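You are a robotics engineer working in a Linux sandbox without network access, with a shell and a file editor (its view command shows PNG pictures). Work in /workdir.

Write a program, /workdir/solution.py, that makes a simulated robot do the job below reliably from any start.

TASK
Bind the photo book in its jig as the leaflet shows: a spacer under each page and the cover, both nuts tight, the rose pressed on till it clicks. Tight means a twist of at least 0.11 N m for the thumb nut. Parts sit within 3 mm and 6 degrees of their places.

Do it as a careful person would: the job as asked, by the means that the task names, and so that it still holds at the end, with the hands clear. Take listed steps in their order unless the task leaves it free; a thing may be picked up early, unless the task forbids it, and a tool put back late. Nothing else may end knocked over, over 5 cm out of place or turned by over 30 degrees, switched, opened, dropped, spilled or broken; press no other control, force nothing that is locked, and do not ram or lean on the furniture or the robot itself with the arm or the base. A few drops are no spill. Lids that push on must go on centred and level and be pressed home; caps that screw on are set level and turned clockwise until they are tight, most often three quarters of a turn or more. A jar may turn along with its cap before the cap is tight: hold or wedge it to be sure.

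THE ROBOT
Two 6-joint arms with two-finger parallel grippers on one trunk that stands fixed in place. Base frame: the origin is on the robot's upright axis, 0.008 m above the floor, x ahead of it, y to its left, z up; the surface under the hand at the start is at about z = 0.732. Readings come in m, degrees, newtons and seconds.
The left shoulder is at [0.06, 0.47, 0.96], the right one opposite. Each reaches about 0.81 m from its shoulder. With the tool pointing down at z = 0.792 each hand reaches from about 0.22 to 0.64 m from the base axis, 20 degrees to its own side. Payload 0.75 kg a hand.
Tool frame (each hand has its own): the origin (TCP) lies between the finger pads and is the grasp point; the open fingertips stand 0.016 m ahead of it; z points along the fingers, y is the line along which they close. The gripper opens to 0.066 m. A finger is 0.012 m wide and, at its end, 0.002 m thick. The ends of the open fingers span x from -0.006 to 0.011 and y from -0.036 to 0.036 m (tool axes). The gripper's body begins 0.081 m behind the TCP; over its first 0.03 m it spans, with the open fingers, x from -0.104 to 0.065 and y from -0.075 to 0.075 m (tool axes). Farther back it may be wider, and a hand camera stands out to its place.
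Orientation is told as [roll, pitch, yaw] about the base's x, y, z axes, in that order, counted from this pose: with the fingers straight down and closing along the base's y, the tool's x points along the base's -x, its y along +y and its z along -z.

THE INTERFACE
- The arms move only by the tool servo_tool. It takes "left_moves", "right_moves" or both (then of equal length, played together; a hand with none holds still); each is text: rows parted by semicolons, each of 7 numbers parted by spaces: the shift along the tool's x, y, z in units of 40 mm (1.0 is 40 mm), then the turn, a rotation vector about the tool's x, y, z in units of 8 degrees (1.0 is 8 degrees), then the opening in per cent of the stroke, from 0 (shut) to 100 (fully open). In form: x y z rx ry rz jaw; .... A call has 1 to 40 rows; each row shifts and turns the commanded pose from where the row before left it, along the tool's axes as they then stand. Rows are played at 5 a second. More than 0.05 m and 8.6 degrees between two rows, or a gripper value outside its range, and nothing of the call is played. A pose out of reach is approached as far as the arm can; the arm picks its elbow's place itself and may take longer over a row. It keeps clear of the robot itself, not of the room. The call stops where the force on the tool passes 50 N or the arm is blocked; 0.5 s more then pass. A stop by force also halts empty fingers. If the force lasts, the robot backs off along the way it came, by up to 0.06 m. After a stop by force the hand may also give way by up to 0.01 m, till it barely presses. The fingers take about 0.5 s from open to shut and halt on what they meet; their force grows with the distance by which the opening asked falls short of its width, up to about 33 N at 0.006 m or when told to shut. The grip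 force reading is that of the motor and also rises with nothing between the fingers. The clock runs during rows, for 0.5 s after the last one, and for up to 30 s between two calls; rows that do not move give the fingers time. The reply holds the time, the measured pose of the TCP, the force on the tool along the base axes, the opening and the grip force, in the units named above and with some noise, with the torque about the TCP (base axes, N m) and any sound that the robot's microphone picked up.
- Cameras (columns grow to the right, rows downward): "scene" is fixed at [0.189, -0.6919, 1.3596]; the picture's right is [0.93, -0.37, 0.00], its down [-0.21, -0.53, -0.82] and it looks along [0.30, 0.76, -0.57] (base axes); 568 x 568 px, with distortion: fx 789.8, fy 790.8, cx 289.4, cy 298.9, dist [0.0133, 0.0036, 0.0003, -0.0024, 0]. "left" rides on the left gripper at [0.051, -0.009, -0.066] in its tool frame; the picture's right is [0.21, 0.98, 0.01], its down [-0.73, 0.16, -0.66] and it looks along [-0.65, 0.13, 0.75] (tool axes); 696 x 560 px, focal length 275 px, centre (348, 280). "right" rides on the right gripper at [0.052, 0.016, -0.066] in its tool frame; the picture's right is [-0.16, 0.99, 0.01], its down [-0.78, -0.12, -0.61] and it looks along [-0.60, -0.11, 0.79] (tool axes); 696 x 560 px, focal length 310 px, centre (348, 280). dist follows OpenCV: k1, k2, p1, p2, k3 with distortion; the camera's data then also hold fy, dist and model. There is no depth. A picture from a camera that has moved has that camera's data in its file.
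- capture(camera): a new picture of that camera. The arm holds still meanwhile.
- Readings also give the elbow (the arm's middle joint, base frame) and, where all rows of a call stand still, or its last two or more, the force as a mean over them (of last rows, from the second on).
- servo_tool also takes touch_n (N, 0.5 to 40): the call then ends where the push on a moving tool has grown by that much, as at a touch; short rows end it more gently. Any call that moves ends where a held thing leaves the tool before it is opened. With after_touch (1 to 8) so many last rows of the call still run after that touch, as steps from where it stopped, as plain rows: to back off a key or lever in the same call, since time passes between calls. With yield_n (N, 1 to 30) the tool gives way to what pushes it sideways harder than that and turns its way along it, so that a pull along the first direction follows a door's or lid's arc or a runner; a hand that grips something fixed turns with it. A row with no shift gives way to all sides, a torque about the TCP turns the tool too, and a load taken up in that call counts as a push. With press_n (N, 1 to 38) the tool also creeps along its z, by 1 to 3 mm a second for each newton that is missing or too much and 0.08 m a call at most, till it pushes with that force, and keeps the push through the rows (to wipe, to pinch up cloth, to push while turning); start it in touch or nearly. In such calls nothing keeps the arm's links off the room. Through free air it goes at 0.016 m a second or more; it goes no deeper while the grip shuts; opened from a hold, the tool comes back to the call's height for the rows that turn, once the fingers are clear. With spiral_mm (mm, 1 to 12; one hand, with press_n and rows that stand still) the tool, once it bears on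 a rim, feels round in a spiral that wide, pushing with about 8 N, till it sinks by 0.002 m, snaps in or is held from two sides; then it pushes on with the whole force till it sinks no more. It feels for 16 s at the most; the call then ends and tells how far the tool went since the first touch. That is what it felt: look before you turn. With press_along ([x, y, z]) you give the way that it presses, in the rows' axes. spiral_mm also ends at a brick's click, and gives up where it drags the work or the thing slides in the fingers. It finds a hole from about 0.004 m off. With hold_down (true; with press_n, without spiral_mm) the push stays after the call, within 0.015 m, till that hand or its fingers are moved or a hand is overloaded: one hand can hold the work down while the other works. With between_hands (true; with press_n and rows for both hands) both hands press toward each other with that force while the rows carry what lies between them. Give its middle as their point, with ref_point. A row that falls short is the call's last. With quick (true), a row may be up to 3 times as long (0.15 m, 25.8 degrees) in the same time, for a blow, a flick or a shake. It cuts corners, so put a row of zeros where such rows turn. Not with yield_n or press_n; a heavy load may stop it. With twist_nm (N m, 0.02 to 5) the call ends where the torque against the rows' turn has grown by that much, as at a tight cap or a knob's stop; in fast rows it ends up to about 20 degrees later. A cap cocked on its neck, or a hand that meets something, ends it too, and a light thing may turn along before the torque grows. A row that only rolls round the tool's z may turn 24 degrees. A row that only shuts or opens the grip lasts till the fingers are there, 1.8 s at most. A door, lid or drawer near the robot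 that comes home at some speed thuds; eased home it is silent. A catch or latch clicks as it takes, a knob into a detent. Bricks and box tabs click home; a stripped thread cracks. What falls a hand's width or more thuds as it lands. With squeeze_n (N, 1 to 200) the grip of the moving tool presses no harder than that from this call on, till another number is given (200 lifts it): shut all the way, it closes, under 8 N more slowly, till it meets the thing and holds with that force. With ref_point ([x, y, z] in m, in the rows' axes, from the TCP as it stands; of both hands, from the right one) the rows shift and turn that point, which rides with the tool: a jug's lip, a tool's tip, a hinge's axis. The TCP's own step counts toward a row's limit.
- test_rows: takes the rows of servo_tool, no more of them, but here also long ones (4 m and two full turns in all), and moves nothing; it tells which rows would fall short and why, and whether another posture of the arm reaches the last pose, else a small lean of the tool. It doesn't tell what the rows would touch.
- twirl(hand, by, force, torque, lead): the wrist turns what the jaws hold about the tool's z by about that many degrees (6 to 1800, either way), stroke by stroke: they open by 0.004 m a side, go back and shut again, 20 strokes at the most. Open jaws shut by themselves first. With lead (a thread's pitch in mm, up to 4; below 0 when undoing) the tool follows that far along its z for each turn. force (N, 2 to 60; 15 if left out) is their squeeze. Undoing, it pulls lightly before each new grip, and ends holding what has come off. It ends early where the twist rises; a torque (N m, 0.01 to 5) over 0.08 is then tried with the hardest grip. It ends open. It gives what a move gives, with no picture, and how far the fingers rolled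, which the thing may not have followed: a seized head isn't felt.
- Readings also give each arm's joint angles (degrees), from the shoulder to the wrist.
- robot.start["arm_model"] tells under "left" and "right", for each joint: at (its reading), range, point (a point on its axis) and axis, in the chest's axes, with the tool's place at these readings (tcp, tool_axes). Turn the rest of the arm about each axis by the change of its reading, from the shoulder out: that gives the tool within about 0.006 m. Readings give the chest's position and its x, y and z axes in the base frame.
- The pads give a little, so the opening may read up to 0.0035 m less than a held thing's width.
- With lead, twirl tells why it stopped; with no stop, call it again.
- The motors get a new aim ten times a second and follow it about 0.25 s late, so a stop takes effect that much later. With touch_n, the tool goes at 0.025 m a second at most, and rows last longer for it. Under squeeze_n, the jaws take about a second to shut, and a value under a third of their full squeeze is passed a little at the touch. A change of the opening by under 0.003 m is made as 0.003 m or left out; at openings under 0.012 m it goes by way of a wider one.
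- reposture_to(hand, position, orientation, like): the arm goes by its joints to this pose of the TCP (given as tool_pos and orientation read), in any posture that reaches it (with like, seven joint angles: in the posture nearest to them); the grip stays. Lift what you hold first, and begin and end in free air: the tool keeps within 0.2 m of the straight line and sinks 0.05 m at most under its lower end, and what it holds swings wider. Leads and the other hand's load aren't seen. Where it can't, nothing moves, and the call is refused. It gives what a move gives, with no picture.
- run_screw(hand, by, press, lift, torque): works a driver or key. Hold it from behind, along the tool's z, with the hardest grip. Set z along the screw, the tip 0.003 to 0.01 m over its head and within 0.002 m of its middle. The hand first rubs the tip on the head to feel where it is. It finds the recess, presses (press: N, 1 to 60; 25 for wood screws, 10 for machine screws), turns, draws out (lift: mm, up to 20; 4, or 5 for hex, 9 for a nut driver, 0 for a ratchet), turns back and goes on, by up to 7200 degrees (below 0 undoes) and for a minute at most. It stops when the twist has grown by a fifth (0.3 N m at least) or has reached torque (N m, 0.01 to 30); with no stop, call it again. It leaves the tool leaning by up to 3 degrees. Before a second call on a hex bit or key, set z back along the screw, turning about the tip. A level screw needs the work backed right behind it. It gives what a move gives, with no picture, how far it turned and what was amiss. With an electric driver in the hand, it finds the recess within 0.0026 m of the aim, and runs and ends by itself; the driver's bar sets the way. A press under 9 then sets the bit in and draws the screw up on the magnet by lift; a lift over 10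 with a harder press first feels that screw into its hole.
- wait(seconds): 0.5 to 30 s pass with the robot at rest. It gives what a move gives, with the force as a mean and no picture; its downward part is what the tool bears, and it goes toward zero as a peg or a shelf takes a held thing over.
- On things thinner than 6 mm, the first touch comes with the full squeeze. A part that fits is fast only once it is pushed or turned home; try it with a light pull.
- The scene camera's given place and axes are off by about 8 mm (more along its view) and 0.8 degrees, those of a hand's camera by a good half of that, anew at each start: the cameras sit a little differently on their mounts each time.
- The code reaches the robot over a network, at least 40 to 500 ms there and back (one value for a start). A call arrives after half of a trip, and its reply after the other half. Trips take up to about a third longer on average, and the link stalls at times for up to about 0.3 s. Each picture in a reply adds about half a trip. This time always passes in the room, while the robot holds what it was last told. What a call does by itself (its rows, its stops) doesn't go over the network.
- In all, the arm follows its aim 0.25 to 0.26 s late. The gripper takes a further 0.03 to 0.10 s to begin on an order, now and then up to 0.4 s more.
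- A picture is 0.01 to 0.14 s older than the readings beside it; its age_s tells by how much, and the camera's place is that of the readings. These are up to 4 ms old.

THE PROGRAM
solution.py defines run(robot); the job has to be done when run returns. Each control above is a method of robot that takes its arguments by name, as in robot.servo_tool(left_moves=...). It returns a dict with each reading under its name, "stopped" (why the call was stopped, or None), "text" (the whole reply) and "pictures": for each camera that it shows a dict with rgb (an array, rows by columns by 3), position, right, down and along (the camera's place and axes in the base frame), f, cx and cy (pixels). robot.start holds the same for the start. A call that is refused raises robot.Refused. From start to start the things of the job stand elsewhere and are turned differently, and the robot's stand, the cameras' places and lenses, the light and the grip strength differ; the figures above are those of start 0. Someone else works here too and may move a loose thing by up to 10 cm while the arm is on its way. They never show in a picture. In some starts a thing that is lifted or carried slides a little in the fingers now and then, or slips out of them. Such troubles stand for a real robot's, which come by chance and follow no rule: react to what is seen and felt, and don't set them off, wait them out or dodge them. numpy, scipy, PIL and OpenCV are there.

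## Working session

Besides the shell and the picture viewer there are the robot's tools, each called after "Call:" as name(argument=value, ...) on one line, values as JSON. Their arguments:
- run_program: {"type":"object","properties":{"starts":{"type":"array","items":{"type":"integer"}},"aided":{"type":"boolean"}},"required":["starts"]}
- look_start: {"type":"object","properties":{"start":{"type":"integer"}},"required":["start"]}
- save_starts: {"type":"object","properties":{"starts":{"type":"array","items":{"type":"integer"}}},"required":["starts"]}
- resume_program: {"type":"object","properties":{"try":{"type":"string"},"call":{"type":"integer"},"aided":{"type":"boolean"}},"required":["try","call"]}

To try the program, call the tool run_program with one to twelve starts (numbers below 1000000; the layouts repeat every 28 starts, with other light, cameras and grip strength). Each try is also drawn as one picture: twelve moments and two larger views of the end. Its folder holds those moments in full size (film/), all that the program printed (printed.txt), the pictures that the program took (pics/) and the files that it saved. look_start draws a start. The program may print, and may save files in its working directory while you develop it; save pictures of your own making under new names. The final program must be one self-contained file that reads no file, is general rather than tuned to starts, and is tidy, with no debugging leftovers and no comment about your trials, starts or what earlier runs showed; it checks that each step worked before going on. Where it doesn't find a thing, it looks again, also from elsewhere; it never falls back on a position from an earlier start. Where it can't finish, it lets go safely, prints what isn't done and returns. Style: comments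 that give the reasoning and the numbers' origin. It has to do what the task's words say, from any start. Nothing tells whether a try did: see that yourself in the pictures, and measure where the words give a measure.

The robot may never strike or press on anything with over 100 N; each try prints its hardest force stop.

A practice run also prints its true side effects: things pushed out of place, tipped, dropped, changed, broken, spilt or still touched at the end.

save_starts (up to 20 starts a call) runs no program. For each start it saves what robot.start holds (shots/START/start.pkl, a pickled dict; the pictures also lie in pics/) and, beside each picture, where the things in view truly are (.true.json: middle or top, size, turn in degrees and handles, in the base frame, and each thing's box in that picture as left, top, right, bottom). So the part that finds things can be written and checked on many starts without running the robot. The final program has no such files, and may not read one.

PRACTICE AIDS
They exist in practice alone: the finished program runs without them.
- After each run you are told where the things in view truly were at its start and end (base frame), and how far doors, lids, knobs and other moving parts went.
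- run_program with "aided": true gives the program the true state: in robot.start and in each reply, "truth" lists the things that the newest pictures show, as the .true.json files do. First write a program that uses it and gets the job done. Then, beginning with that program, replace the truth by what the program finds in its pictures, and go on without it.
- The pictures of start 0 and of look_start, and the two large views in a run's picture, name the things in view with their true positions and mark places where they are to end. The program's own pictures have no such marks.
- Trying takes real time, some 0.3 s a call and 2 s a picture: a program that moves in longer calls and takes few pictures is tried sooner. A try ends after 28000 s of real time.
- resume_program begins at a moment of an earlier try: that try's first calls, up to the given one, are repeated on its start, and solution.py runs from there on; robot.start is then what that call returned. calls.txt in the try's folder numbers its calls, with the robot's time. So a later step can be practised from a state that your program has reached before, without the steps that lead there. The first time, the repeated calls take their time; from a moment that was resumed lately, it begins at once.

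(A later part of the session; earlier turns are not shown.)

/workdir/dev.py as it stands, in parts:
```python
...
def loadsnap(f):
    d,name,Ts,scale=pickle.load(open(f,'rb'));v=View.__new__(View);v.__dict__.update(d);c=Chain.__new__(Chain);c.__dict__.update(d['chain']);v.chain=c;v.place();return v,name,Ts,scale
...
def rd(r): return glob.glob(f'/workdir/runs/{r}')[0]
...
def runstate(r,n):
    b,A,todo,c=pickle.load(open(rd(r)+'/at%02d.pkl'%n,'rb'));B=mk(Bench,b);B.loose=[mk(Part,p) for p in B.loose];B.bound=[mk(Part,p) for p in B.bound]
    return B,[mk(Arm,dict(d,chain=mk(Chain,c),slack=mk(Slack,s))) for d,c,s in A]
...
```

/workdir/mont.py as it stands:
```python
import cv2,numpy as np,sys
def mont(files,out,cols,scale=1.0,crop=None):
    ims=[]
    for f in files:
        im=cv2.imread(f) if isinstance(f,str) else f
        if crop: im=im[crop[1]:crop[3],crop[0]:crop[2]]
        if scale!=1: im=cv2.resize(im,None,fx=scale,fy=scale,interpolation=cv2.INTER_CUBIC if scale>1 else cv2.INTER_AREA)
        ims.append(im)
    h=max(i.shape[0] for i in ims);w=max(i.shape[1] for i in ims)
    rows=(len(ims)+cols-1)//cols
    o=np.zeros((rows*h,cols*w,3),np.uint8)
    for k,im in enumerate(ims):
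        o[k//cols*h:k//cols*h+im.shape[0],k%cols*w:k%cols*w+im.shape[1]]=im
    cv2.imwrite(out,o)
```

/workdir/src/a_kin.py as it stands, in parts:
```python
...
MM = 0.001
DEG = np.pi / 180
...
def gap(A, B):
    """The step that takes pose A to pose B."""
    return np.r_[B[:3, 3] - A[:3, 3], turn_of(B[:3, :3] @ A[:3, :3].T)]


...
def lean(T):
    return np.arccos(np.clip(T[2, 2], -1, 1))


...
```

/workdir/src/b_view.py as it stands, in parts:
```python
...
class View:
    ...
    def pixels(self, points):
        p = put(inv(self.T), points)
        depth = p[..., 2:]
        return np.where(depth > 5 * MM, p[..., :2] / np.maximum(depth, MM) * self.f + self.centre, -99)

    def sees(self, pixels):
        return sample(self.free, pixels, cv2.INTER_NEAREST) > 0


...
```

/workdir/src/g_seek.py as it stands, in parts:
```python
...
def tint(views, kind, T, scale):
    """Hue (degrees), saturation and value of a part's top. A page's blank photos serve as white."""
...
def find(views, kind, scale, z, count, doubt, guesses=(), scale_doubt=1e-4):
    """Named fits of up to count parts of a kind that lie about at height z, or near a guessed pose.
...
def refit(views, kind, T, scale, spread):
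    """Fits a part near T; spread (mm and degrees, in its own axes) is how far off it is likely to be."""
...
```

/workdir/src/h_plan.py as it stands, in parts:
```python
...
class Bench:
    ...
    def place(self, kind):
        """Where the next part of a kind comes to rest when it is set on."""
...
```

View /workdir/v/a.png

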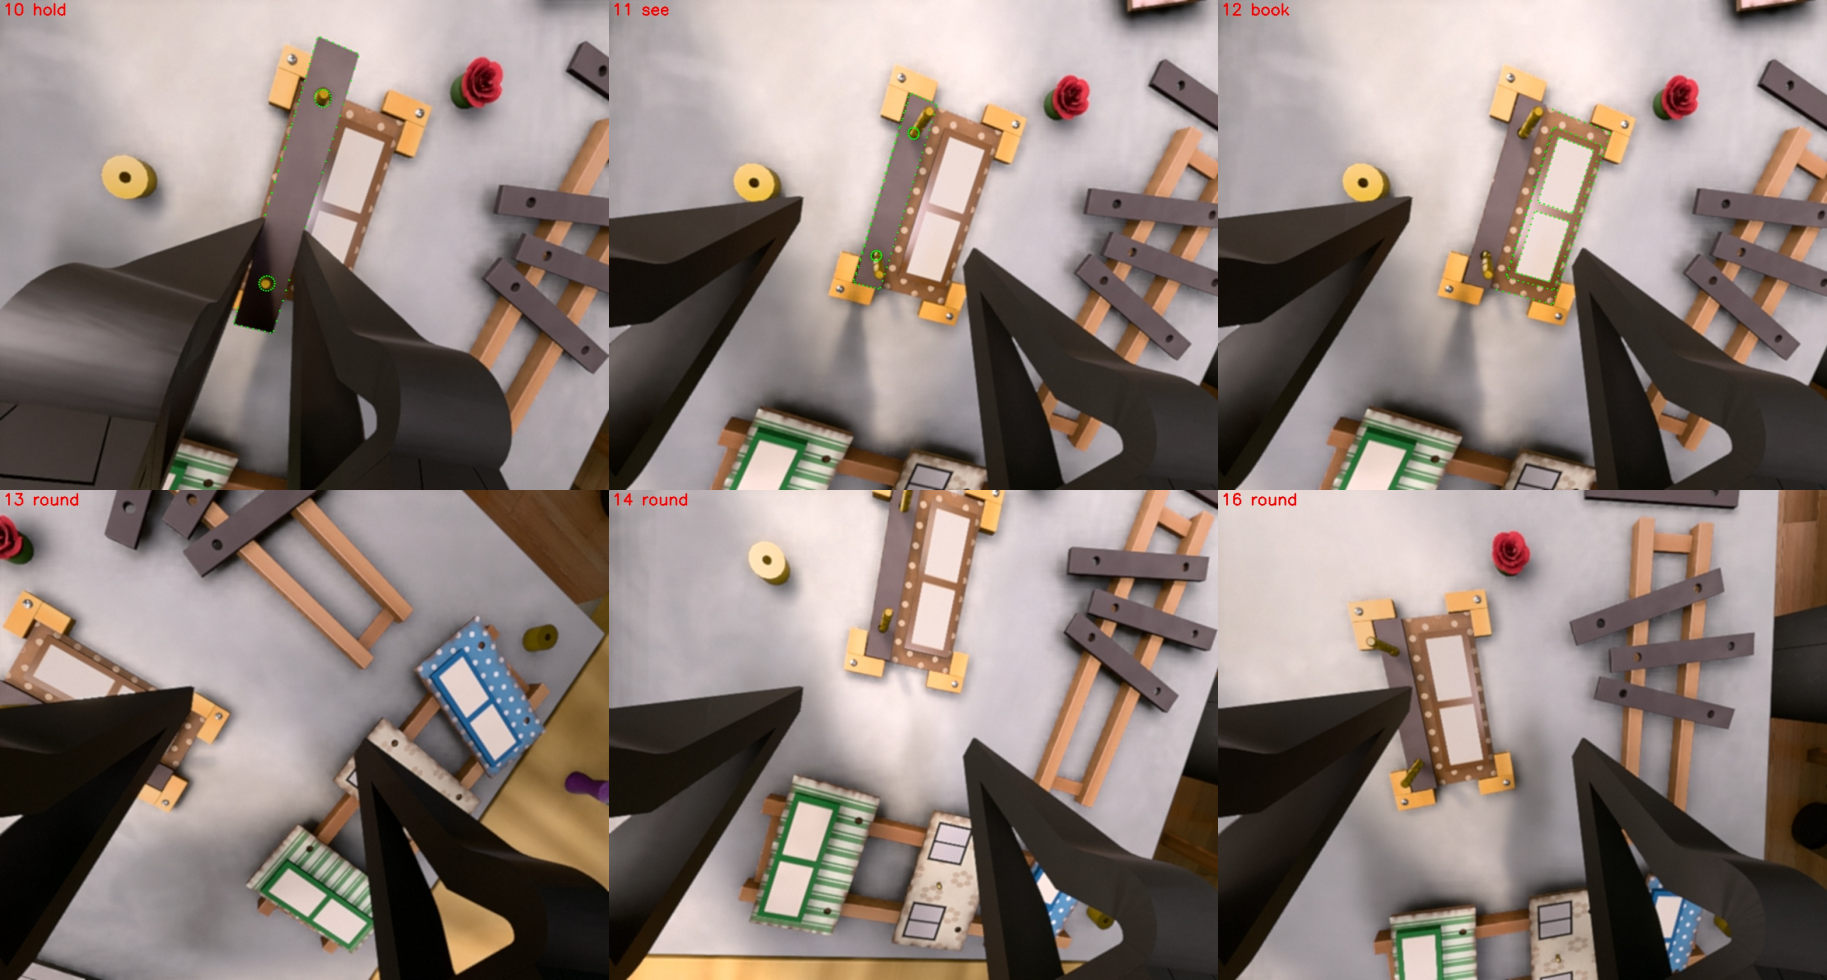

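```bash
cd /workdir; cat src/g_seek.py src/c_fit.py; cat dev.py
```

```text
# ----------------------------------------------------------------------------- seeking

def edge_field(rgb, usable, blur):
    """Each pixel's edge as a complex number: twice the normal's angle, and a length that
    nears 1 for any clear edge. Exposure and colour cast then hardly matter, and prints
    such as dots cancel out along a line."""
    image = np.sqrt(rgb.astype(np.float32) + 10)
    slope = cv2.Sobel(image, -1, 1, 0) + 1j * cv2.Sobel(image, -1, 0, 1)
    field = (slope ** 2).sum(-1) / ((abs(slope) ** 2).sum(-1) + 10) * cv2.erode(usable, np.ones((3, 3)))
    return cv2.GaussianBlur(np.dstack([field.real, field.imag]).astype(np.float32), (0, 0), blur)


def level_edges(view, grid):
    """A picture's edges on a level grid of 2 mm, and which cells it shows."""
    pixels = view.pixels(grid)
    seen = view.sees(pixels) & (norm(view.T[:3, 3] - grid) < 2.2 * (view.T[2, 3] - grid[0, 0, 2]))
    smooth = cv2.GaussianBlur(view.rgb, (0, 0), 0.7 * MM * view.f / (view.T[2, 3] - grid[0, 0, 2]))
    field = edge_field(sample(smooth, pixels), seen.astype(np.uint8), 0.6)
    return field[..., 0] + 1j * field[..., 1], seen


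def sightings(views, shape, scale, z, turns):
    """Where one picture by itself shows the shape level at height z: (camera's place, pose), the best first."""
    size, step, found = 256, 2 * MM, []
    rows, stencils = shape.rows[(shape.rows[:, 10] >= 0) & (shape.rows[:, 2] < 5)], []
    for turn in turns:
        points, out = rows[:, :3] @ rz(turn).T * scale * MM / step, rows[:, 6:9] @ rz(turn).T
        stencil = np.zeros((size, size), np.complex64)
        np.add.at(stencil, tuple(points[:, :2].round().astype(int).T), (out[:, 1] + 1j * out[:, 0]) ** 2 / len(rows))
        stencils.append(np.conj(fft.fft2(stencil)))
    stencils = np.array(stencils)
    for view in views:
        low = view.T[:2, 3] - size * step / 2
        grid = level_grid(low, low + (size - 0.5) * step, step, z)
        match = fft.ifft2(fft.fft2(level_edges(view, grid)[0]) * stencils).real
        best = match.max(0) * np.all((grid[..., :2] > BENCH[0]) & (grid[..., :2] < BENCH[1]), -1)
        for i, j in np.argwhere((best == ndimage.maximum_filter(best, 9)) & (best > 0.25)):
            found.append((best[i, j], view.T[:3, 3], pose(grid[i, j], rz(turns[match[:, i, j].argmax()]))))
    return [f[1:] for f in sorted(found, key=lambda f: -f[0])]


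def settle(views, shape, T, scale, spread, ray):
    """Random search near T for the pose that suits all pictures; a Fit can finish from there.

    spread is along and about the part's axes; ray is a further doubt, along a line of sight.
    """
    dice = np.random.default_rng(0)
    steps = dice.normal(size=(400, 6)) * spread
    steps[:, :3] += dice.normal(size=(400, 1)) * (ray @ T[:3, :3])
    outlines = [shape.edges(put(inv(T), v.T[:3, 3]) / MM)[::1 + len(shape.rows) // 80] for v in views]
    for _ in range(9):
        R = T[:3, :3] @ Rotation.from_rotvec(steps[:, 3:]).as_matrix()
        score = np.zeros(len(steps))
        for view, rows in zip(views, outlines):
            at, ahead = (view.pixels((rows[:, :3] + d) @ R.swapaxes(1, 2) * scale * MM + put(T, steps[:, None, :3]))
                         for d in (0, rows[:, 3:6]))
            normal = (ahead - at) @ [1j, -1]
            normal /= abs(normal) + 1e-9
            score += ((sample(view.field, at) @ [1, -1j]) * normal ** 2).real.mean(1)
        best = steps[np.argsort(-score)[:25]]
        jitter = dice.multivariate_normal(np.zeros(6), 0.6 * np.cov(best.T), 175, check_valid="ignore")
        steps = np.r_[best, np.tile(best, (7, 1)) + jitter]
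    return T @ pose(best[0, :3], rot(best[0, 3:]))


def nearest(views, T, count=8):
    """The pictures that show a place best."""
    showing = [v for v in views if v.sees(v.pixels(T[None, :3, 3]))[0]]
    return sorted(showing, key=lambda v: norm(v.T[:3, 3] - T[:3, 3]))[:count]


def tint(views, kind, T, scale):
    """Hue (degrees), saturation and value of a part's top. A page's blank photos serve as white."""
    ring = np.array([rz(a)[:, 0] for a in range(12)]) * 6
    rim = np.array([[x, y, 4] for x in range(-40, 41, 10) for y in (-23, 3)])
    colours = []
    for view in views:
        pixels = view.pixels(put(T, (rim if kind == "page" else ring) * MM * scale))
        whites = view.pixels(put(T, np.r_[ring + [22, -10, 4], ring + [-22, -10, 4]] * MM * scale))
        if view.sees(pixels).any() and (kind != "page" or view.sees(whites).any()):
            white = np.median(sample(view.rgb, whites)[view.sees(whites)], 0) if kind == "page" else 255
            colours.append(np.median(sample(view.rgb, pixels)[view.sees(pixels)], 0) / (white + 1))
    return cv2.cvtColor(np.float32([[np.median(colours or [np.zeros(3)], 0)]]), cv2.COLOR_RGB2HSV)[0, 0]


def name_by_colour(kind, hue, saturation, value):
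    """The name of a part with this shape and colour, or None if the kit has no such part."""
    if kind == "page":
        return min(HUES, key=lambda name: abs(wrap((HUES[name] - hue) * DEG)))
    crimson = abs(wrap((hue + 10) * DEG)) < 25 * DEG and saturation > 0.55
    suits = {"cover": value > 0.4, "spacer": value < 0.65 and saturation < 0.45, "nut": not crimson, "rose": crimson}
    return kind if suits[kind] else None


# Over several pictures, right fits reach a quality of 0.85 to 1 and wrong ones about 0.7.
# A leaning spacer shows fewer edges, and the rose's petals make a poor circle.
LEAST_QUALITY = {"page": 0.74, "cover": 0.76, "spacer": 0.74, "nut": 0.78, "rose": 0.58}


def find(views, kind, scale, z, count, doubt, guesses=(), scale_doubt=1e-4):
    """Named fits of up to count parts of a kind that lie about at height z, or near a guessed pose.

    doubt(T) is what an unlikely pose takes off a fit's quality.
    """
    turns = [0] if kind in ROUND else np.arange(0, 180, 3) if kind == "spacer" else np.arange(0, 360, 4)
    starts = [(T[:3, 3] + UP, T) for T in guesses] + sightings(views, SHAPES[kind], scale, z, np.array(turns) * DEG)[:120]
    rolls = [0, 55, -55] if kind == "spacer" else [0]           # a strip may lean on its long edge
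    spread = np.array([3 * MM, 2 * MM, 2 * MM, (20 if kind == "spacer" else 4) * DEG, 4 * DEG, 2 * DEG])
    fits = []
    for roll, (eye, T) in product(rolls, starts):
        sure = [f for f in fits if f.merit > 0.08]
        if len(sure) >= count:
            break
        ray = (T[:3, 3] - eye) / norm(T[:3, 3] - eye)
        near = nearest(views, T)
        if len(near) < 2 or any(norm(np.cross(f.T[:3, 3] - eye, ray)) < 8 * MM for f in sure):
            continue
        T = settle(near, SHAPES[kind], T @ pose(R=rx(roll * DEG)), scale, spread, ray * 7 * MM)
        fit = Fit(near, SHAPES[kind], T, scale, [5 * MM] * 3 + [6 * DEG] * 3 + [scale_doubt], (2, 1.5, 1, 0.7))
        fit.name = name_by_colour(kind, *tint(near, kind, fit.T, scale))
        if kind == "rose":
            fit.T = Blossom(near, levelled(fit.T), scale, 3 * spread).T
        fit.merit = fit.quality - LEAST_QUALITY[kind] - doubt(fit.T)
        rivals = [f for f in fits if overlap(kind, f.T, fit.T)]
        if fit.name and fit.merit > max([0] + [f.merit for f in rivals]):
            fits = [f for f in fits if f not in rivals] + [fit]
    return sorted(fits, key=lambda f: -f.merit)[:count]


class Blossom:
    """The rose's place near T, from the middle of its red patch: the petals' edges would mislead a Fit."""

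    def __init__(self, views, T, scale, spread):
        step, radius, middle = 0.25 * MM, PETALS * MM * scale, put(T, UP * PETALS_Z * MM * scale)
        grid = put(T, level_grid([-0.025] * 2, [0.025] * 2, step, PETALS_Z * MM * scale))
        H, g, self.quality = T[:3, :3] @ np.diag((step / spread[:3]) ** 2) @ T[:3, :3].T, np.zeros(3), 0
        for view in views:
            pixels = view.pixels(grid)
            r, green, b = np.moveaxis(sample(view.rgb, pixels) + 8.0, -1, 0)
            seen = view.sees(pixels)
            red = seen & (r > 1.6 * green) & (r > 1.5 * b) & (b > 0.7 * green)
            patches, count = ndimage.label(ndimage.binary_fill_holes(red))
            if count == 0:
                continue
            red = disc = patches == 1 + np.bincount(patches.ravel())[1:].argmax()
            for _ in range(30):         # what the fingers hide is taken to be as the disc has it
                centre = grid[red | (disc & ~seen)].mean(0)
                disc = norm(grid - centre) < radius
            agreement = (red & disc).sum() / (red | (disc & seen)).sum()
            if agreement > 0.7:
                sight = (centre - view.T[:3, 3]) / norm(centre - view.T[:3, 3])
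                across = np.eye(3) - np.outer(sight, sight)
                H, g, self.quality = H + across, g + across @ (centre - middle), max(self.quality, agreement)
        self.T = pose(np.linalg.solve(H, g)) @ T


def refit(views, kind, T, scale, spread):
    """Fits a part near T; spread (mm and degrees, in its own axes) is how far off it is likely to be."""
    spread = np.array(spread) * np.repeat([MM, DEG], 3)
    if kind == "rose":
        return Blossom(views, T, scale, spread)
    fit = Fit(views, SHAPES[kind], T, scale, [*spread, 1e-4], (2, 1.5, 1, 0.7))
    for wider in (1, 2.5):
        if fit.quality < 0.88:
            guess = settle(views, SHAPES[kind], T, scale, wider * spread, np.zeros(3))
            other = Fit(views, SHAPES[kind], guess, scale, [*spread, 1e-4], (2, 1.5, 1, 0.7))
            fit = other if other.quality > fit.quality + 0.04 else fit
    return fit


# ------------------------------------------------------------- shapes and edge fitting

class Shape:
    """The edges of a part: upright boxes and cylinders, given in mm.

    A box is (x, y, half length, half width, bottom, top, shade), a cylinder is
    (x, y, radius, bottom, top, shade). Where bottom equals top it is only an outline.
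    Shade is 1 for what is lighter than its surroundings, -1 for darker, 0 for either.
    """

    def __init__(self, boxes=(), cylinders=()):
        self.boxes, self.cylinders = list(boxes), list(cylinders)
        rows = []                       # point, tangent, outward, shade, > 0 on top and < 0 at the bottom
        for x, y, a, b, bottom, top, shade in boxes:
            for out, reach, half in (((1, 0), a, b), ((-1, 0), a, b), ((0, 1), b, a), ((0, -1), b, a)):
                for t in np.linspace(1 - half, half - 1, int(4 + half / 2.5)):
                    for z in {bottom, top}:
                        rows.append([x + out[0] * reach - out[1] * t, y + out[1] * reach + out[0] * t, z,
                                     -out[1], out[0], 0, *out, 0, shade, 2 * z - bottom - top])
        for x, y, r, bottom, top, shade in cylinders:
            for a in np.linspace(0, 2 * np.pi, int(12 + 2.5 * r), endpoint=False):
                c, s = np.cos(a), np.sin(a)
                for z in {bottom, top}:
                    rows.append([x + r * c, y + r * s, z, -s, c, 0, c, s, 0, shade, 2 * z - bottom - top])
        self.rows = np.array(rows, float)

    def edges(self, eye):
        """The rows that can be seen from eye (mm, in the part's frame)."""
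        low = self.rows[:, 2].min()
        if eye[2] < low / 2:            # a spacer on its edge, or a nut on its side, looks the same from below
            rows = self.edges([eye[0], eye[1], low - eye[2]])
            rows[:, 2] = low - rows[:, 2]
            return rows
        facing = np.sum((eye - self.rows[:, :3]) * self.rows[:, 6:9], 1) > 0
        rows = self.rows.copy()
        rows[facing & (rows[:, 10] > 0), 9] = 0         # beyond this edge lies the part's own side
        grazing = eye[2] < 0.2 * norm(eye)
        rows = [rows[facing & (rows[:, 10] != 0) if grazing else facing | (rows[:, 10] >= 0)]]
        for x, y, r, bottom, top, shade in self.cylinders:
            away = np.hypot(eye[0] - x, eye[1] - y)
            if top > bottom and away > 1.5 * r:
                for a in np.arctan2(eye[1] - y, eye[0] - x) + np.array([1, -1]) * np.arccos(r / away):
                    c, s = np.cos(a), np.sin(a)
                    rows.append([[x + r * c, y + r * s, z, 0, 0, 1, c, s, 0, shade, 0]
                                 for z in np.arange(bottom + 0.5, top, 2)])
        return np.vstack(rows)

    def distance(self, points):
        """How far points (mm) are from the part; for one in it or under it, below 0."""
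        solids = ([(x, y, a, b, 0, top) for x, y, a, b, _, top, _ in self.boxes]
                  + [(x, y, 0, 0, r, top) for x, y, r, _, top, _ in self.cylinders])
        found = []
        for x, y, a, b, r, top in solids:
            d = abs(points[..., :2] - [x, y]) - [a, b]
            beside, above = norm(np.maximum(d, 0)) + np.minimum(d.max(-1), 0) - r, points[..., 2] - top
            found.append(np.where(above > 0, np.hypot(np.maximum(beside, 0), above), beside))
        return np.min(found, 0)


def find_edges(view, shape, T, scale, reach):
    """Seeks the picture's edge across each edge point of the shape, up to reach (m) away.

    Gives the points, their normals in the picture, where along these the edges lie (px),
    how far that is from the shape (px), and how clear each edge is (0 to 1).
    """
    rows = shape.edges(put(inv(T), view.T[:3, 3]) / (MM * scale))
    at, ahead, out = (view.pixels(put(T, (rows[:, :3] + d) * MM * scale))
                      for d in (0, rows[:, 3:6] / 10, rows[:, 6:9] / 10))
    seen = view.sees(at)
    rows, at, tangent, out = rows[seen], at[seen], (ahead - at)[seen], (out - at)[seen]
    if len(rows) == 0:
        return None
    tangent /= norm(tangent)[:, None] + 1e-9
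    normal = tangent[:, ::-1] * [1, -1]
    normal *= np.where(np.sum(normal * out, 1) < 0, -1, 1)[:, None]
    span = max(1.5, reach * view.f / norm(view.T[:3, 3] - T[:3, 3]))
    steps = np.arange(-int(2 * span) - 3, int(2 * span) + 4) / 2
    line = at[:, None] + steps[:, None] * normal[:, None]
    profile = sum(sample(view.rgb, line + k * tangent[:, None]).astype(float) for k in (-1.5, -0.5, 0.5, 1.5)) / 4
    slope = profile[:, 2:] - profile[:, :-2]
    steep = norm(slope) / np.sqrt(3)
    # An edge between two dark things counts for more than the same step between light ones.
    strength = steep / np.sqrt((profile[:, 1:-1].mean(-1) + 15) / 128)
    shade = rows[:, 9:10] * (reach > 0.8 * MM)      # it only guides the search, since glare can reverse it
    peak = ((steep[:, 1:-1] >= steep[:, 2:]) & (steep[:, 1:-1] > steep[:, :-2])
            & (slope[:, 1:-1].sum(-1) * shade <= 0) & view.sees(line)[:, 2:-2])
    merit = peak * np.minimum(strength[:, 1:-1], 25) * np.exp(-(steps[2:-2] / span) ** 2)
    i, k = np.arange(len(rows)), merit.argmax(1) + 1
    a, b, c = steep[i, k - 1], steep[i, k], steep[i, k + 1]
    off = steps[k + 1] + np.clip((a - c) / np.minimum(a - 2 * b + c, -1e-6) / 4, -0.25, 0.25)
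    clear = np.clip((strength[i, k] - 2) / 5, 0, 1) * peak[i, k - 1]        # the grain is 1 to 2 levels
    return rows[:, :3] * MM, normal, np.sum(normal * at, 1) + off, off, clear


class Fit:
    """A shape's pose, refined until its edges lie on those of the pictures.

    spread tells how far the pose may be from its first guess, along and about the part's own
    axes, and in scale. quality is the share of the edge points in view that found an edge.
    """

    def __init__(self, views, shape, T, scale, spread, reaches=(4, 2.5, 1.5, 1, 0.7)):
        guess, first_scale = T, scale
        axes = np.eye(7)
        axes[:3, :3] = axes[3:6, 3:6] = T[:3, :3]
        prior = axes @ np.diag(1 / np.square(spread)) @ axes.T
        for reach in reaches:
            found = [(v, find_edges(v, shape, T, scale, reach * MM)) for v in views]
            for soften in (1, 0.5, 0.25):
                H, g = prior.copy(), prior @ np.r_[gap(guess, T), scale - first_scale]
                for view, edges in found:
                    if edges is None:
                        continue
                    points, normal, target, _, clear = edges
                    arm = points @ T[:3, :3].T
                    p = put(inv(view.T), arm * scale + T[:3, 3])
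                    flat = np.sum(normal * p[:, :2], 1) / p[:, 2]
                    miss = flat * view.f + normal @ view.centre - target
                    J = (np.c_[normal, -flat] * view.f / p[:, 2:]) @ view.T[:3, :3].T
                    J = np.c_[J, np.cross(arm * scale, J), np.sum(J * arm, 1)]
                    blur = np.maximum(0.5, soften * reach * MM * view.f / p[:, 2])
                    weight = clear / (1 + (miss / blur) ** 2) ** 2
                    H += (J.T * weight) @ J
                    g += (J.T * weight) @ miss
                step = -np.linalg.solve(H, g)
                T, scale = nudged(T, step), scale + step[6]
        self.T, self.scale = T, scale
        found = [find_edges(v, shape, T, scale, 0) for v in views]
        hits = np.concatenate([[0]] + [e[4] * np.exp(-(e[3] / 1.2) ** 4) for e in found if e is not None])
        self.seen = len(hits) / len(shape.rows)
        self.quality = hits.mean() * min(1, self.seen / 0.3)


import glob,pickle,time,sys,os,json
for _f in sorted(glob.glob('/workdir/src/*.py')): exec(compile(open(_f).read(),_f,'exec'))
from mont import mont
np.set_printoptions(suppress=True,linewidth=200,precision=2)
def show(e): return f'dq {e[:6]/DEG} m {e[6:9]/MM} {e[9:12]/DEG} sag {e[12:15]/DEG} sh {e[15:]/MM}'
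def load5():
    st=pickle.load(open('shots/0/start.pkl','rb'));ch={s:Chain(st,s) for s in('right','left')}
    A=pickle.load(open('runs/005_start0/log.pkl','rb'))
    return ch,[View(ch[l[1]],l[3]['pictures'][l[1]],l[2][l[1]+'_opening']) for l in A if l[0]=='cap'],[l[1] for l in A if l[0]=='other']
def flat(v,T,lo,hi,res=.125*MM,z=0,grid=10,gamma=1):
    g=level_grid(np.array(lo)*MM,np.array(hi)*MM,res,z*MM).transpose(1,0,2)
    o=np.ascontiguousarray((255*(sample(v.rgb,v.pixels(put(T,g)),cv2.INTER_CUBIC)[...,::-1]/255)**gamma).astype(np.uint8))
    if grid:
        for x in range(-200,200,grid):
            for y in range(-200,200,grid):
                p=(int(round((x-lo[0])*MM/res)),int(round((y-lo[1])*MM/res)));cv2.drawMarker(o,p,(255,0,0) if x*y else (0,0,255),0,7)
    return o
def plot(series,out,w=1100,h=170):
    ims=[]
    for name,Y,rng in series:
        im=np.full((h,w,3),255,np.uint8);Y=np.array(Y).reshape(len(Y),-1)
        cv2.line(im,(0,h//2),(w,h//2),(200,200,200));cv2.line(im,(0,0),(w,0),(0,0,0))
        for k in range(Y.shape[1]):
            p=np.c_[np.linspace(5,w-5,len(Y)),h/2-Y[:,k]/rng*h/2].astype(np.int32);col=[(0,0,255),(0,160,0),(255,0,0),(0,0,0),(200,0,200),(0,180,180)][k]
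            cv2.polylines(im,[p],False,col,1,cv2.LINE_AA)
            for x in p: cv2.circle(im,tuple(int(i) for i in x),2,col,-1)
        cv2.putText(im,f'{name} +-{rng}',(5,15),0,.5,(0,0,0));ims.append(im)
    cv2.imwrite(out,np.vstack(ims))
def loadviews(path):
    cs,vs=pickle.load(open(path,'rb'));ch=[]
    for d in cs:
        c=Chain.__new__(Chain);c.__dict__.update(d);c.errors=np.r_[c.errors,np.zeros(18)][:18];ch.append(c)
    V=[]
    for d in vs:
        v=View.__new__(View);v.__dict__.update(d);v.chain=ch[d['chain']];V.append(v)
    return ch,V
def crops(V,p,half=.08,size=300,n=10,draw=None):
    o=[]
    p=np.array(p,float)
    for v in sorted([v for v in V if v.sees(v.pixels(p[None]))[0]],key=lambda v:norm(v.T[:3,3]-p))[:n]:
        c=v.pixels(p);r=half*v.f/put(inv(v.T),p)[2];s=size/2/r
        M=np.array([[s,0,size/2-s*c[0]],[0,s,size/2-s*c[1]]]);im=cv2.warpAffine(v.rgb[...,::-1],M,(size,size),flags=cv2.INTER_CUBIC)
        for P in (draw or []):
            for x in v.pixels(P)@M[:,:2].T+M[:,2]: cv2.circle(im,tuple((x*8).round().astype(int).tolist()),6,(0,255,0),-1,cv2.LINE_AA,3)
        o.append(im)
    return o
def cal(i):
    ch,V=loadviews(f'cal/{i}.pkl')
    for v in V: v.place(gap(v.chain.camera(v.q),v.T))
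    return ch,V,np.load(f'cal/X{i}.npy')
U=np.array([MM]*3+[DEG]*3)
def log(*a): print(*a)
def fakearms(ch,B=None):
    A=[]
    for c,s in zip(ch,('right','left')):
        a=Arm.__new__(Arm);a.chain=c;a.side=s;a.sign=1 if s=='left' else -1;a.leaflet=np.array([-1,0,0,1.]);A.append(a)
    return A
def bench(i):
    B=Bench.__new__(Bench);B.__dict__.update(pickle.load(open(f'cal/bench{i}.pkl','rb')))
    B.loose=[Part(*p) for p in B.loose];B.bound=[Part(*p) for p in B.bound];return B
def loadsnap(f):
    d,name,Ts,scale=pickle.load(open(f,'rb'));v=View.__new__(View);v.__dict__.update(d);c=Chain.__new__(Chain);c.__dict__.update(d['chain']);v.chain=c;v.place();return v,name,Ts,scale
def tile(o,c,out='v/a.png'):
    o=list(o)+[np.zeros_like(o[0])]*(-len(o)%c);cv2.imwrite(out,np.vstack([np.hstack(o[i:i+c]) for i in range(0,len(o),c)]))
def mk(c,d): o=c.__new__(c);o.__dict__.update(d);return o
def rd(r): return glob.glob(f'/workdir/runs/{r}')[0]
def runviews(r):
    ch,V=loadviews(rd(r)+'/views.pkl')
    for v in V: v.place(gap(v.chain.camera(v.q),v.T))
    return V
def runstate(r,n):
    b,A,todo,c=pickle.load(open(rd(r)+'/at%02d.pkl'%n,'rb'));B=mk(Bench,b);B.loose=[mk(Part,p) for p in B.loose];B.bound=[mk(Part,p) for p in B.bound]
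    return B,[mk(Arm,dict(d,chain=mk(Chain,c),slack=mk(Slack,s))) for d,c,s in A]
def snap(*a): pass
```

```bash
cd /workdir; cat > t.py <<'E'
from dev import *
r='032_start16'
B,A=runstate(r,0)
V=[loadsnap(rd(r)+'/s%03d.pkl'%i)[0] for i in range(13,17)]
v,_,Ts,sc=loadsnap(rd(r)+'/s011.pkl')
T=Ts[0]
print(gap(B.place('spacer'),T)/U, lean(T)/DEG)
for v in V:
    f=refit([v],'spacer',B.place('spacer'),B.scale,[2,2,1,1,1,1.5]);print('single',f.quality,gap(B.place('spacer'),f.T)/U, v.sees(v.pixels(T[None,:3,3])))
f=refit(V,'spacer',B.place('spacer'),B.scale,[2,2,1,1,1,1.5]);print('all',f.quality,gap(B.place('spacer'),f.T)/U)
fits=find(V,'spacer',B.scale,B.table+.012,5,lambda T:0,[T])
for f in fits: print(f.quality,f.T[:3,3]/MM,lean(f.T)/DEG)
print(tint(V,'spacer',T,B.scale))
E
python t.py; grep -v '^ *[0-9]* *\(in \|lower\|home\|bow\|posts\|book\)' runs/032_start32/log.txt | sed -n '15,140p' | cut -c1-150
```

```text
[-0.12 -0.5  -0.39  0.41 -5.64 -0.41] 5.653075125395495
single 0.40541067182288576 [-4.4  -0.63  2.07 -1.09  7.32  0.24] [False]
single 0.8432856277084043 [ 0.02  0.6   0.07 -0.09 -0.02 -0.  ] [ True]
single 0.8611989499110669 [ 0.41 -0.   -0.22 -0.11 -0.25  0.24] [False]
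single 0.7918588588885402 [-1.67 -5.34 -0.75 -0.52 -2.95 -0.81] [False]
all 0.5351513837289573 [ 0.06  0.23  0.14  0.33 -0.1   0.03]
0.7403562771956478 [ 371.44 -112.14  742.99] 1.2124837441392513
[358.6    0.18   0.48]
  0 LAYOUT 4 0.001 {'shift': {0: 0.07, 1: 0.09, 2: 0.02, 3: 0.025, 9: 0.05, 10: 0.08, 12: 0.06}}
  0 leaflet (0, 1, 2, 3) 1.52 1.15 0.2
  0 SAVED at00 call 47 t 124.9
  0 spacer left cost 0.0  [322.75  14.57 745.61] tilt 20 u 14 t 120.1
  1 INJECT shift 0.07
  1     see spacer [ 2.33 -2.3  -4.16 -4.5   3.28  0.77] z7.77 q0.30
  2   TROUBLE mount the part is no longer where it was
  6 spacer right cost 0.0  [313.5  -99.84 745.35] tilt 20 u 14 t 131.6
  7     see spacer [-0.27  0.06 -0.28 -0.08  0.01  0.01] z11.38 q0.97
  8     see spacer [-0.1   0.02  0.27 -0.28 -0.01 -0.05] z11.66 q0.95
  9     shut op 14.3 gf 33.5 F [-1.2, -3.6, 5.9] M [-0.3, 0.22, 0.14]
  9     hold [ 0.09  0.19  0.07 -0.8   0.09  0.04] q0.89 op14.3
 10     hold [-0.   -0.01  0.06 -0.05  0.22  0.02] q0.93 op14.3
 11     hold [-0.02 -0.16 -0.    0.33 -0.03  0.01] q0.92 op14.3
 12     see spacer [-0.24 -0.29 -2.48  0.15  0.17  0.63] z4.85 q0.91
 14 SAVED at01 call 97 t 242.6
 14 pink left cost 0.0  [522.52 166.59 743.91] tilt 20 u -14 t 194.6
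 15 INJECT shift 0.09
 15     see pink [-0.04 -0.02  1.23  0.41 -0.02 -0.61] z11.39 q0.16
 16   TROUBLE mount the part is no longer where it was
 20 pink left cost 0.3  [522.54 166.7  743.91] tilt 20 u -14 t 277.8
 21     see pink [ 0.15 -0.34  0.23  0.05  0.12  0.01] z10.26 q0.93
 22     see pink [-0.2   0.04 -0.07  0.01  0.16 -0.03] z10.18 q0.94
 23     shut op 55.2 gf 32.8 F [-6.2, 3.0, 5.1] M [0.07, -0.15, -0.01]
 23     hold [-0.13  0.09  0.04 -0.03  0.28 -0.3 ] q0.95 op55.2
 24     hold [-0.02 -0.01 -0.03  0.01  0.04 -0.  ] q0.98 op55.2
 26       nohome [-0.1   0.48 -0.64  0.09 -0.07  0.  ]
 26     hold [ 0.    0.03  0.04  0.   -0.06  0.01] q0.95 op55.2
 28     see pink [ 0.37 -0.12 -0.37  0.31  0.13  0.  ] z6.96 q0.91
 30 SAVED at02 call 151 t 329.0
 30 spacer right cost 0.0  [ 311.72 -142.19  745.08] tilt 20 u 14 t 249.2
 31 INJECT shift 0.02
 31     see spacer [-3.46  3.22  0.2  -2.83  2.07  0.14] z11.62 q0.25
 32   TROUBLE mount the part is no longer where it was
 36 spacer left cost 0.0  [308.74  46.89 745.9 ] tilt 20 u 14 t 336.2
 37     see spacer [ 0.27  0.11 -0.66  0.3  -0.    0.05] z11.53 q0.97
 38     see spacer [-0.33  0.37 -0.09 -0.54 -0.18  0.  ] z11.44 q0.95
 39     shut op 14.3 gf 33.2 F [-6.5, 7.4, 5.1] M [-0.15, -0.26, 0.04]
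 39     hold [-0.25  0.37  0.07 -0.58 -0.59 -0.11] q0.94 op14.3
 40     hold [-0.02  0.1   0.09 -0.1  -0.5  -0.18] q0.92 op14.3
 41     hold [-0.03 -0.06  0.07  0.04 -0.17 -0.23] q0.92 op14.3
 42     see spacer [-0.2  -0.13 -1.87  0.02  0.24  0.05] z10.15 q0.93
 44 SAVED at03 call 202 t 454.2
 44 blue left cost 32.7  [ 324.45 -234.81  744.6 ] tilt 40 u -58 t 454.2
 45 INJECT shift 0.025
 45     see blue [-1.62  2.98 -5.23  2.96  3.56 -0.33] z5.51 q0.36
 46   TROUBLE mount the part is no longer where it was
 46   TROUBLE mount a pose is out of the right arm's reach
 46   TROUBLE mount a pose is out of the right arm's reach
 50 blue left cost 31.6  [ 324.38 -234.79  744.78] tilt 40 u -58 t 470.4
 51     see blue [ 0.22 -0.03 -0.19  0.24  0.22 -0.03] z10.89 q0.96
 52     see blue [-0.24  0.15  0.1  -0.03 -0.07  0.01] z10.98 q0.96
 53       nohome [ 0.39  0.28 -0.51  0.41 -0.21 -0.15]
 53     shut op 55.2 gf 33.0 F [-3.6, 7.6, 5.3] M [0.24, 0.15, -0.12]
 53     hold [-0.71 -0.24 -0.02  0.28  0.12 -0.93] q0.98 op55.2
 54     hold [-0.02 -0.05 -0.09 -0.08  0.04  0.  ] q0.98 op55.2
 56       nohome [-0.24  0.07 -0.4   0.18  0.75 -0.13]
 56     hold [ 0.01  0.02 -0.03  0.02  0.04  0.01] q0.97 op55.2
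 58     see blue [ 0.19  0.08 -1.38  0.95  0.34 -0.13] z14.23 q0.94
 60 SAVED at04 call 272 t 568.8
 60 spacer left cost 0.0  [322.6   14.58 744.8 ] tilt 20 u 14 t 568.8
 61     see spacer [ 0.04  0.34  0.5   0.22 -0.13 -0.09] z11.64 q0.97
 62     see spacer [-0.15  0.02 -0.36 -0.24 -0.08 -0.  ] z11.27 q0.95
 63     shut op 14.6 gf 33.3 F [-3.0, 4.0, 3.8] M [0.03, 0.06, -0.02]
 63     hold [-0.21  0.19  0.22 -0.17  0.71  0.75] q0.93 op14.6
 64     hold [ 0.02  0.04  0.09 -0.18  0.17 -0.3 ] q0.93 op14.3
 65     hold [-0.11 -0.12 -0.03  0.25 -0.18 -0.64] q0.88 op14.3
 66     MISSED
 66     hold [-0.07  0.22 -0.1  -0.65 -0.02  0.01] q0.94 op14.3
 67     hold [ 0.05 -0.13  0.05  0.43  0.14 -0.21] q0.92 op14.3
 68     hold [-0.01 -0.02  0.25  0.06 -0.18 -0.14] q0.94 op14.3
 69     see spacer [-0.   -0.37 -1.54  0.32  0.25  0.32] z17.29 q0.92
 71 SAVED at05 call 327 t 635.0
 71 yellow left cost 0.0  [426.5  183.92 744.42] tilt 20 u -14 t 635.0
 72     see yellow [-0.09  0.22 -0.17  0.12  0.12 -0.02] z10.41 q0.97
 73     see yellow [-0.2  -0.09 -0.12 -0.05 -0.17 -0.03] z10.28 q0.96
 74     shut op 55.2 gf 33.2 F [0.4, -1.3, 5.3] M [0.19, 0.31, 0.15]
 74     hold [ 0.18 -0.18  0.37 -0.09  0.05 -0.14] q0.96 op55.2
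 75     hold [ 0.    0.01  0.02  0.02  0.04 -0.  ] q0.97 op55.2
 77     hold [ 0.    0.    0.02  0.03 -0.   -0.02] q0.96 op55.2
 79     see yellow [ 0.38  0.16 -0.98  0.23  0.08  0.06] z20.95 q0.92
 81 SAVED at06 call 361 t 685.0
 81 spacer right cost 0.0  [308.39 -60.46 745.1 ] tilt 20 u -14 t 510.4
 82     see spacer [ 1.04 -5.03  0.32 -1.13  0.32 -0.35] z11.72 q0.96
 83     see spacer [ 0.01  0.04  0.02 -0.19 -0.23  0.03] z11.74 q0.93
 84       nohome [ 0.21 -0.26  0.85 -0.59  0.29 -0.39]
 84     shut op 14.3 gf 33.1 F [-0.6, -0.8, -0.1] M [0.06, -0.26, -0.01]
 84     hold [-0.51  0.28  0.52  0.91 -1.55  0.18] q0.91 op14.3
 85     hold [-0.13 -0.15 -0.62  1.09 -0.87 -0.16] q0.94 op14.3
 86     hold [-0.06 -0.15 -0.05  0.35 -0.74 -0.01] q0.91 op14.3
 87     see spacer [ 0.57 -0.57 -0.76  0.37  0.55 -0.13] z24.69 q0.93
 89 SAVED at07 call 399 t 742.0
 89 green left cost 0.0  [337.38 199.55 743.62] tilt 20 u -14 t 692.1
 90     see green [ 1.11 -0.62  1.   -0.19 -0.48  0.07] z10.98 q0.97
 91     see green [-0.1  -0.24 -0.27  0.04 -0.07  0.05] z10.71 q0.97
 92     shut op 55.2 gf 33.5 F [-3.7, 3.0, 5.4] M [-0.03, 0.25, -0.15]
 92     hold [-0.09  0.21  0.22 -0.07  0.13 -0.13] q0.98 op55.2
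 93     hold [ 0.   -0.01  0.    0.05 -0.01 -0.02] q0.98 op55.2
 95     hold [ 0.01  0.03  0.02 -0.04 -0.07  0.02] q0.95 op55.2
 97     see green [ 0.62 -0.09  0.34 -0.2   0.16  0.02] z28.37 q0.93
 99 SAVED at08 call 425 t 786.4
 99 spacer right cost 0.0  [ 311.97 -141.61  744.99] tilt 20 u 14 t 748.6
100     see spacer [ 1.66 -6.74 -1.   -7.42 -6.11 -2.54] z10.41 q0.66
101   TROUBLE mount the part is no longer where it was
109 shove right cost 24.0 True [ 313.04 -149.26  744.54] [  4.61 -13.22  -0.  ]
113 spacer right cost 0.0  [ 316.44 -160.93  735.03] tilt 20 u 14 t 880.5
114     see spacer [-0.11 -0.21 -0.26 -0.1  -0.36 -0.01] z0.73 q0.97
115     see spacer [-0.13  0.08  0.21 -0.24 -0.22  0.01] z0.95 q0.95
116       nohome [0.64 0.46 3.2  0.29 0.37 0.66]
116   TROUBLE mount the fingers did not get down beside the part
116 spacer right cost 1.0  [ 316.2  -161.06  734.98] tilt 15 u 33 t 903.6
117     see spacer [ 0.12  0.08  0.08 -0.2  -0.2  -0.03] z0.87 q0.97
118     see spacer [-0.12  0.02  0.15 -0.59  0.29  0.04] z1.02 q0.94
119       nohome [ 1.8   2.02  1.53  0.63 -0.32 -0.22]
119       nohome [ 3.67  5.29  7.56  1.41 -0.52  0.2 ]
119   TROUBLE mount the fingers did not get down beside the part
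119 spacer right cost 2.6  [ 316.2  -160.95  735.2 ] tilt 10 u -16 t 939.8
120     see spacer [ 0.15  0.12  0.1  -0.32  0.33 -0.05] z1.40 q0.98
121     see spacer [-0.    0.27  0.12 -0.14  0.01 -0.03] z1.53 q0.94
122       nohome [-2.28 -2.21 -0.37 -0.07  0.02 -0.48]
122     shut op 14.6 gf 33.6 F [-8.4, -12.9, 23.3] M [-0.67, 0.22, 0.02]
122     hold [-0.02  0.85 -0.04 -0.4  -0.76  0.95] q0.91 op14.3
123     hold [-0.08  0.04  0.24  0.13  0.48 -0.24] q0.96 op14.3
124       nohome [-0.82 -0.1  -0.08 -0.04  0.39 -0.35]
124     hold [-0.28  0.17  1.93 -5.56  0.47 -0.58] q0.90 op14.3
125     MISSED
```

```bash
cd /workdir; grep -v '^ *[0-9]* *\(in \|lower\|home\|bow\|hold\|shut\)' runs/032_start32/log.txt | awk '$1>=123' | head -75 | cut -c1-150; grep -h inspect runs/03[012]_*/log.txt | sed 's/.*\(q[01]\.[0-9]*\).*/\1/' | sort | tr '\n' ' '
```

```text
124     book [-0.15 -0.04 -0.09  0.03  0.   -0.01] q0.88
124     posts [0. 0. 0.] q0.00 0.01
124       nohome [-0.82 -0.1  -0.08 -0.04  0.39 -0.35]
125     book [-1.53 -1.11 -0.1   0.03  0.01 -0.37] q0.96
125     posts [0. 0. 0.] q0.00 0.01
125     MISSED
126     book [ 0.23  0.39  0.01  0.   -0.    0.25] q0.35
128     book [-0.1   0.24  0.09  0.    0.   -0.69] q0.33
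129       nohome [ 0.88 -1.91 -2.28 -0.55  0.12 -0.73]
130     book [-0.1   0.24 -0.07 -0.   -0.    0.18] q0.37
131     see spacer [-0.34  0.51  2.79 -3.28  4.53  2.89] z40.05 q0.90
132     book [ 0.89 -0.35  0.25 -0.01  0.   -0.07] q0.31
137   inspect [ 7.58 -2.11  4.57 -0.87 -6.58  9.34] q0.80 seat [ 9.42 -2.65  4.33 -0.84 -6.58  8.97]
137   RESEAT cost 1000.4
137     see green [-0.11  0.41  0.02 -0.04  0.44  0.02] z27.88 q0.81
138     see green [-0.13 -0.53 -0.06 -0.05  0.1   0.03] z27.82 q0.83
140   TROUBLE mount the part cannot be made out in the fingers
140       nohome [-0.75  0.81 -0.49 -0.64  0.76 -0.29]
140     see green [ 2.68 -4.68 -0.08  0.14 -1.18 -8.55] z28.05 q0.76
141   TROUBLE mount no hand can take the spacer part as it seems to lie
145   inspect [ 0.08  0.04 -0.35 -0.22  0.19 -0.01] q0.75 seat [ 9.42 -2.71  3.96 -1.05 -6.38  8.98]
145   RESEAT cost 1.0
145     see green [-0.18 -0.26  0.19  0.13 -0.14  0.02] z28.26 q0.75
146     see green [ 0.48  0.04  0.09  0.1  -0.02 -0.01] z28.35 q0.75
149   TROUBLE mount the left arm stopped short: stopped in row 2 (left hand): the force on the tool passed its limit at 56 N (the readings are from af
149   ALSO the left arm stopped short: stopped in row 16 (left hand): the force on the tool passed its limit at 62 N (the readings are from after the 
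149       nohome [  0.19 -10.46  14.12  -2.81  -2.27  -0.74]
149     see green [ 0.05  0.33  0.31 -0.43  0.68  0.7 ] z34.43 q0.39
150   ALSO the part is no longer where it was
154   inspect [-16.54 -18.11 -17.96  10.71   3.53  -7.7 ] q0.41 seat [ -8.95 -14.91 -13.83   9.46  -3.58   0.69]
154   TROUBLE mount no hand can take the spacer part as it seems to lie
q0.41 q0.41 q0.42 q0.47 q0.48 q0.52 q0.52 q0.52 q0.53 q0.56 q0.75 q0.80 q0.82 q0.82 q0.82 q0.85 q0.85 q0.86 q0.87 q0.87 q0.87 q0.88 q0.88 q0.90 q0.91 q0.91 q0.91 q0.92 q0.92 q0.92 q0.93 q0.94 q0.95 q0.95 q0.96 q0.96 q0.96 q0.96 q0.96 q0.96 q0.96 q0.96 q0.96 q0.97 q0.97 q0.97 q0.97 q0.97 q0.97 q0.98 
```

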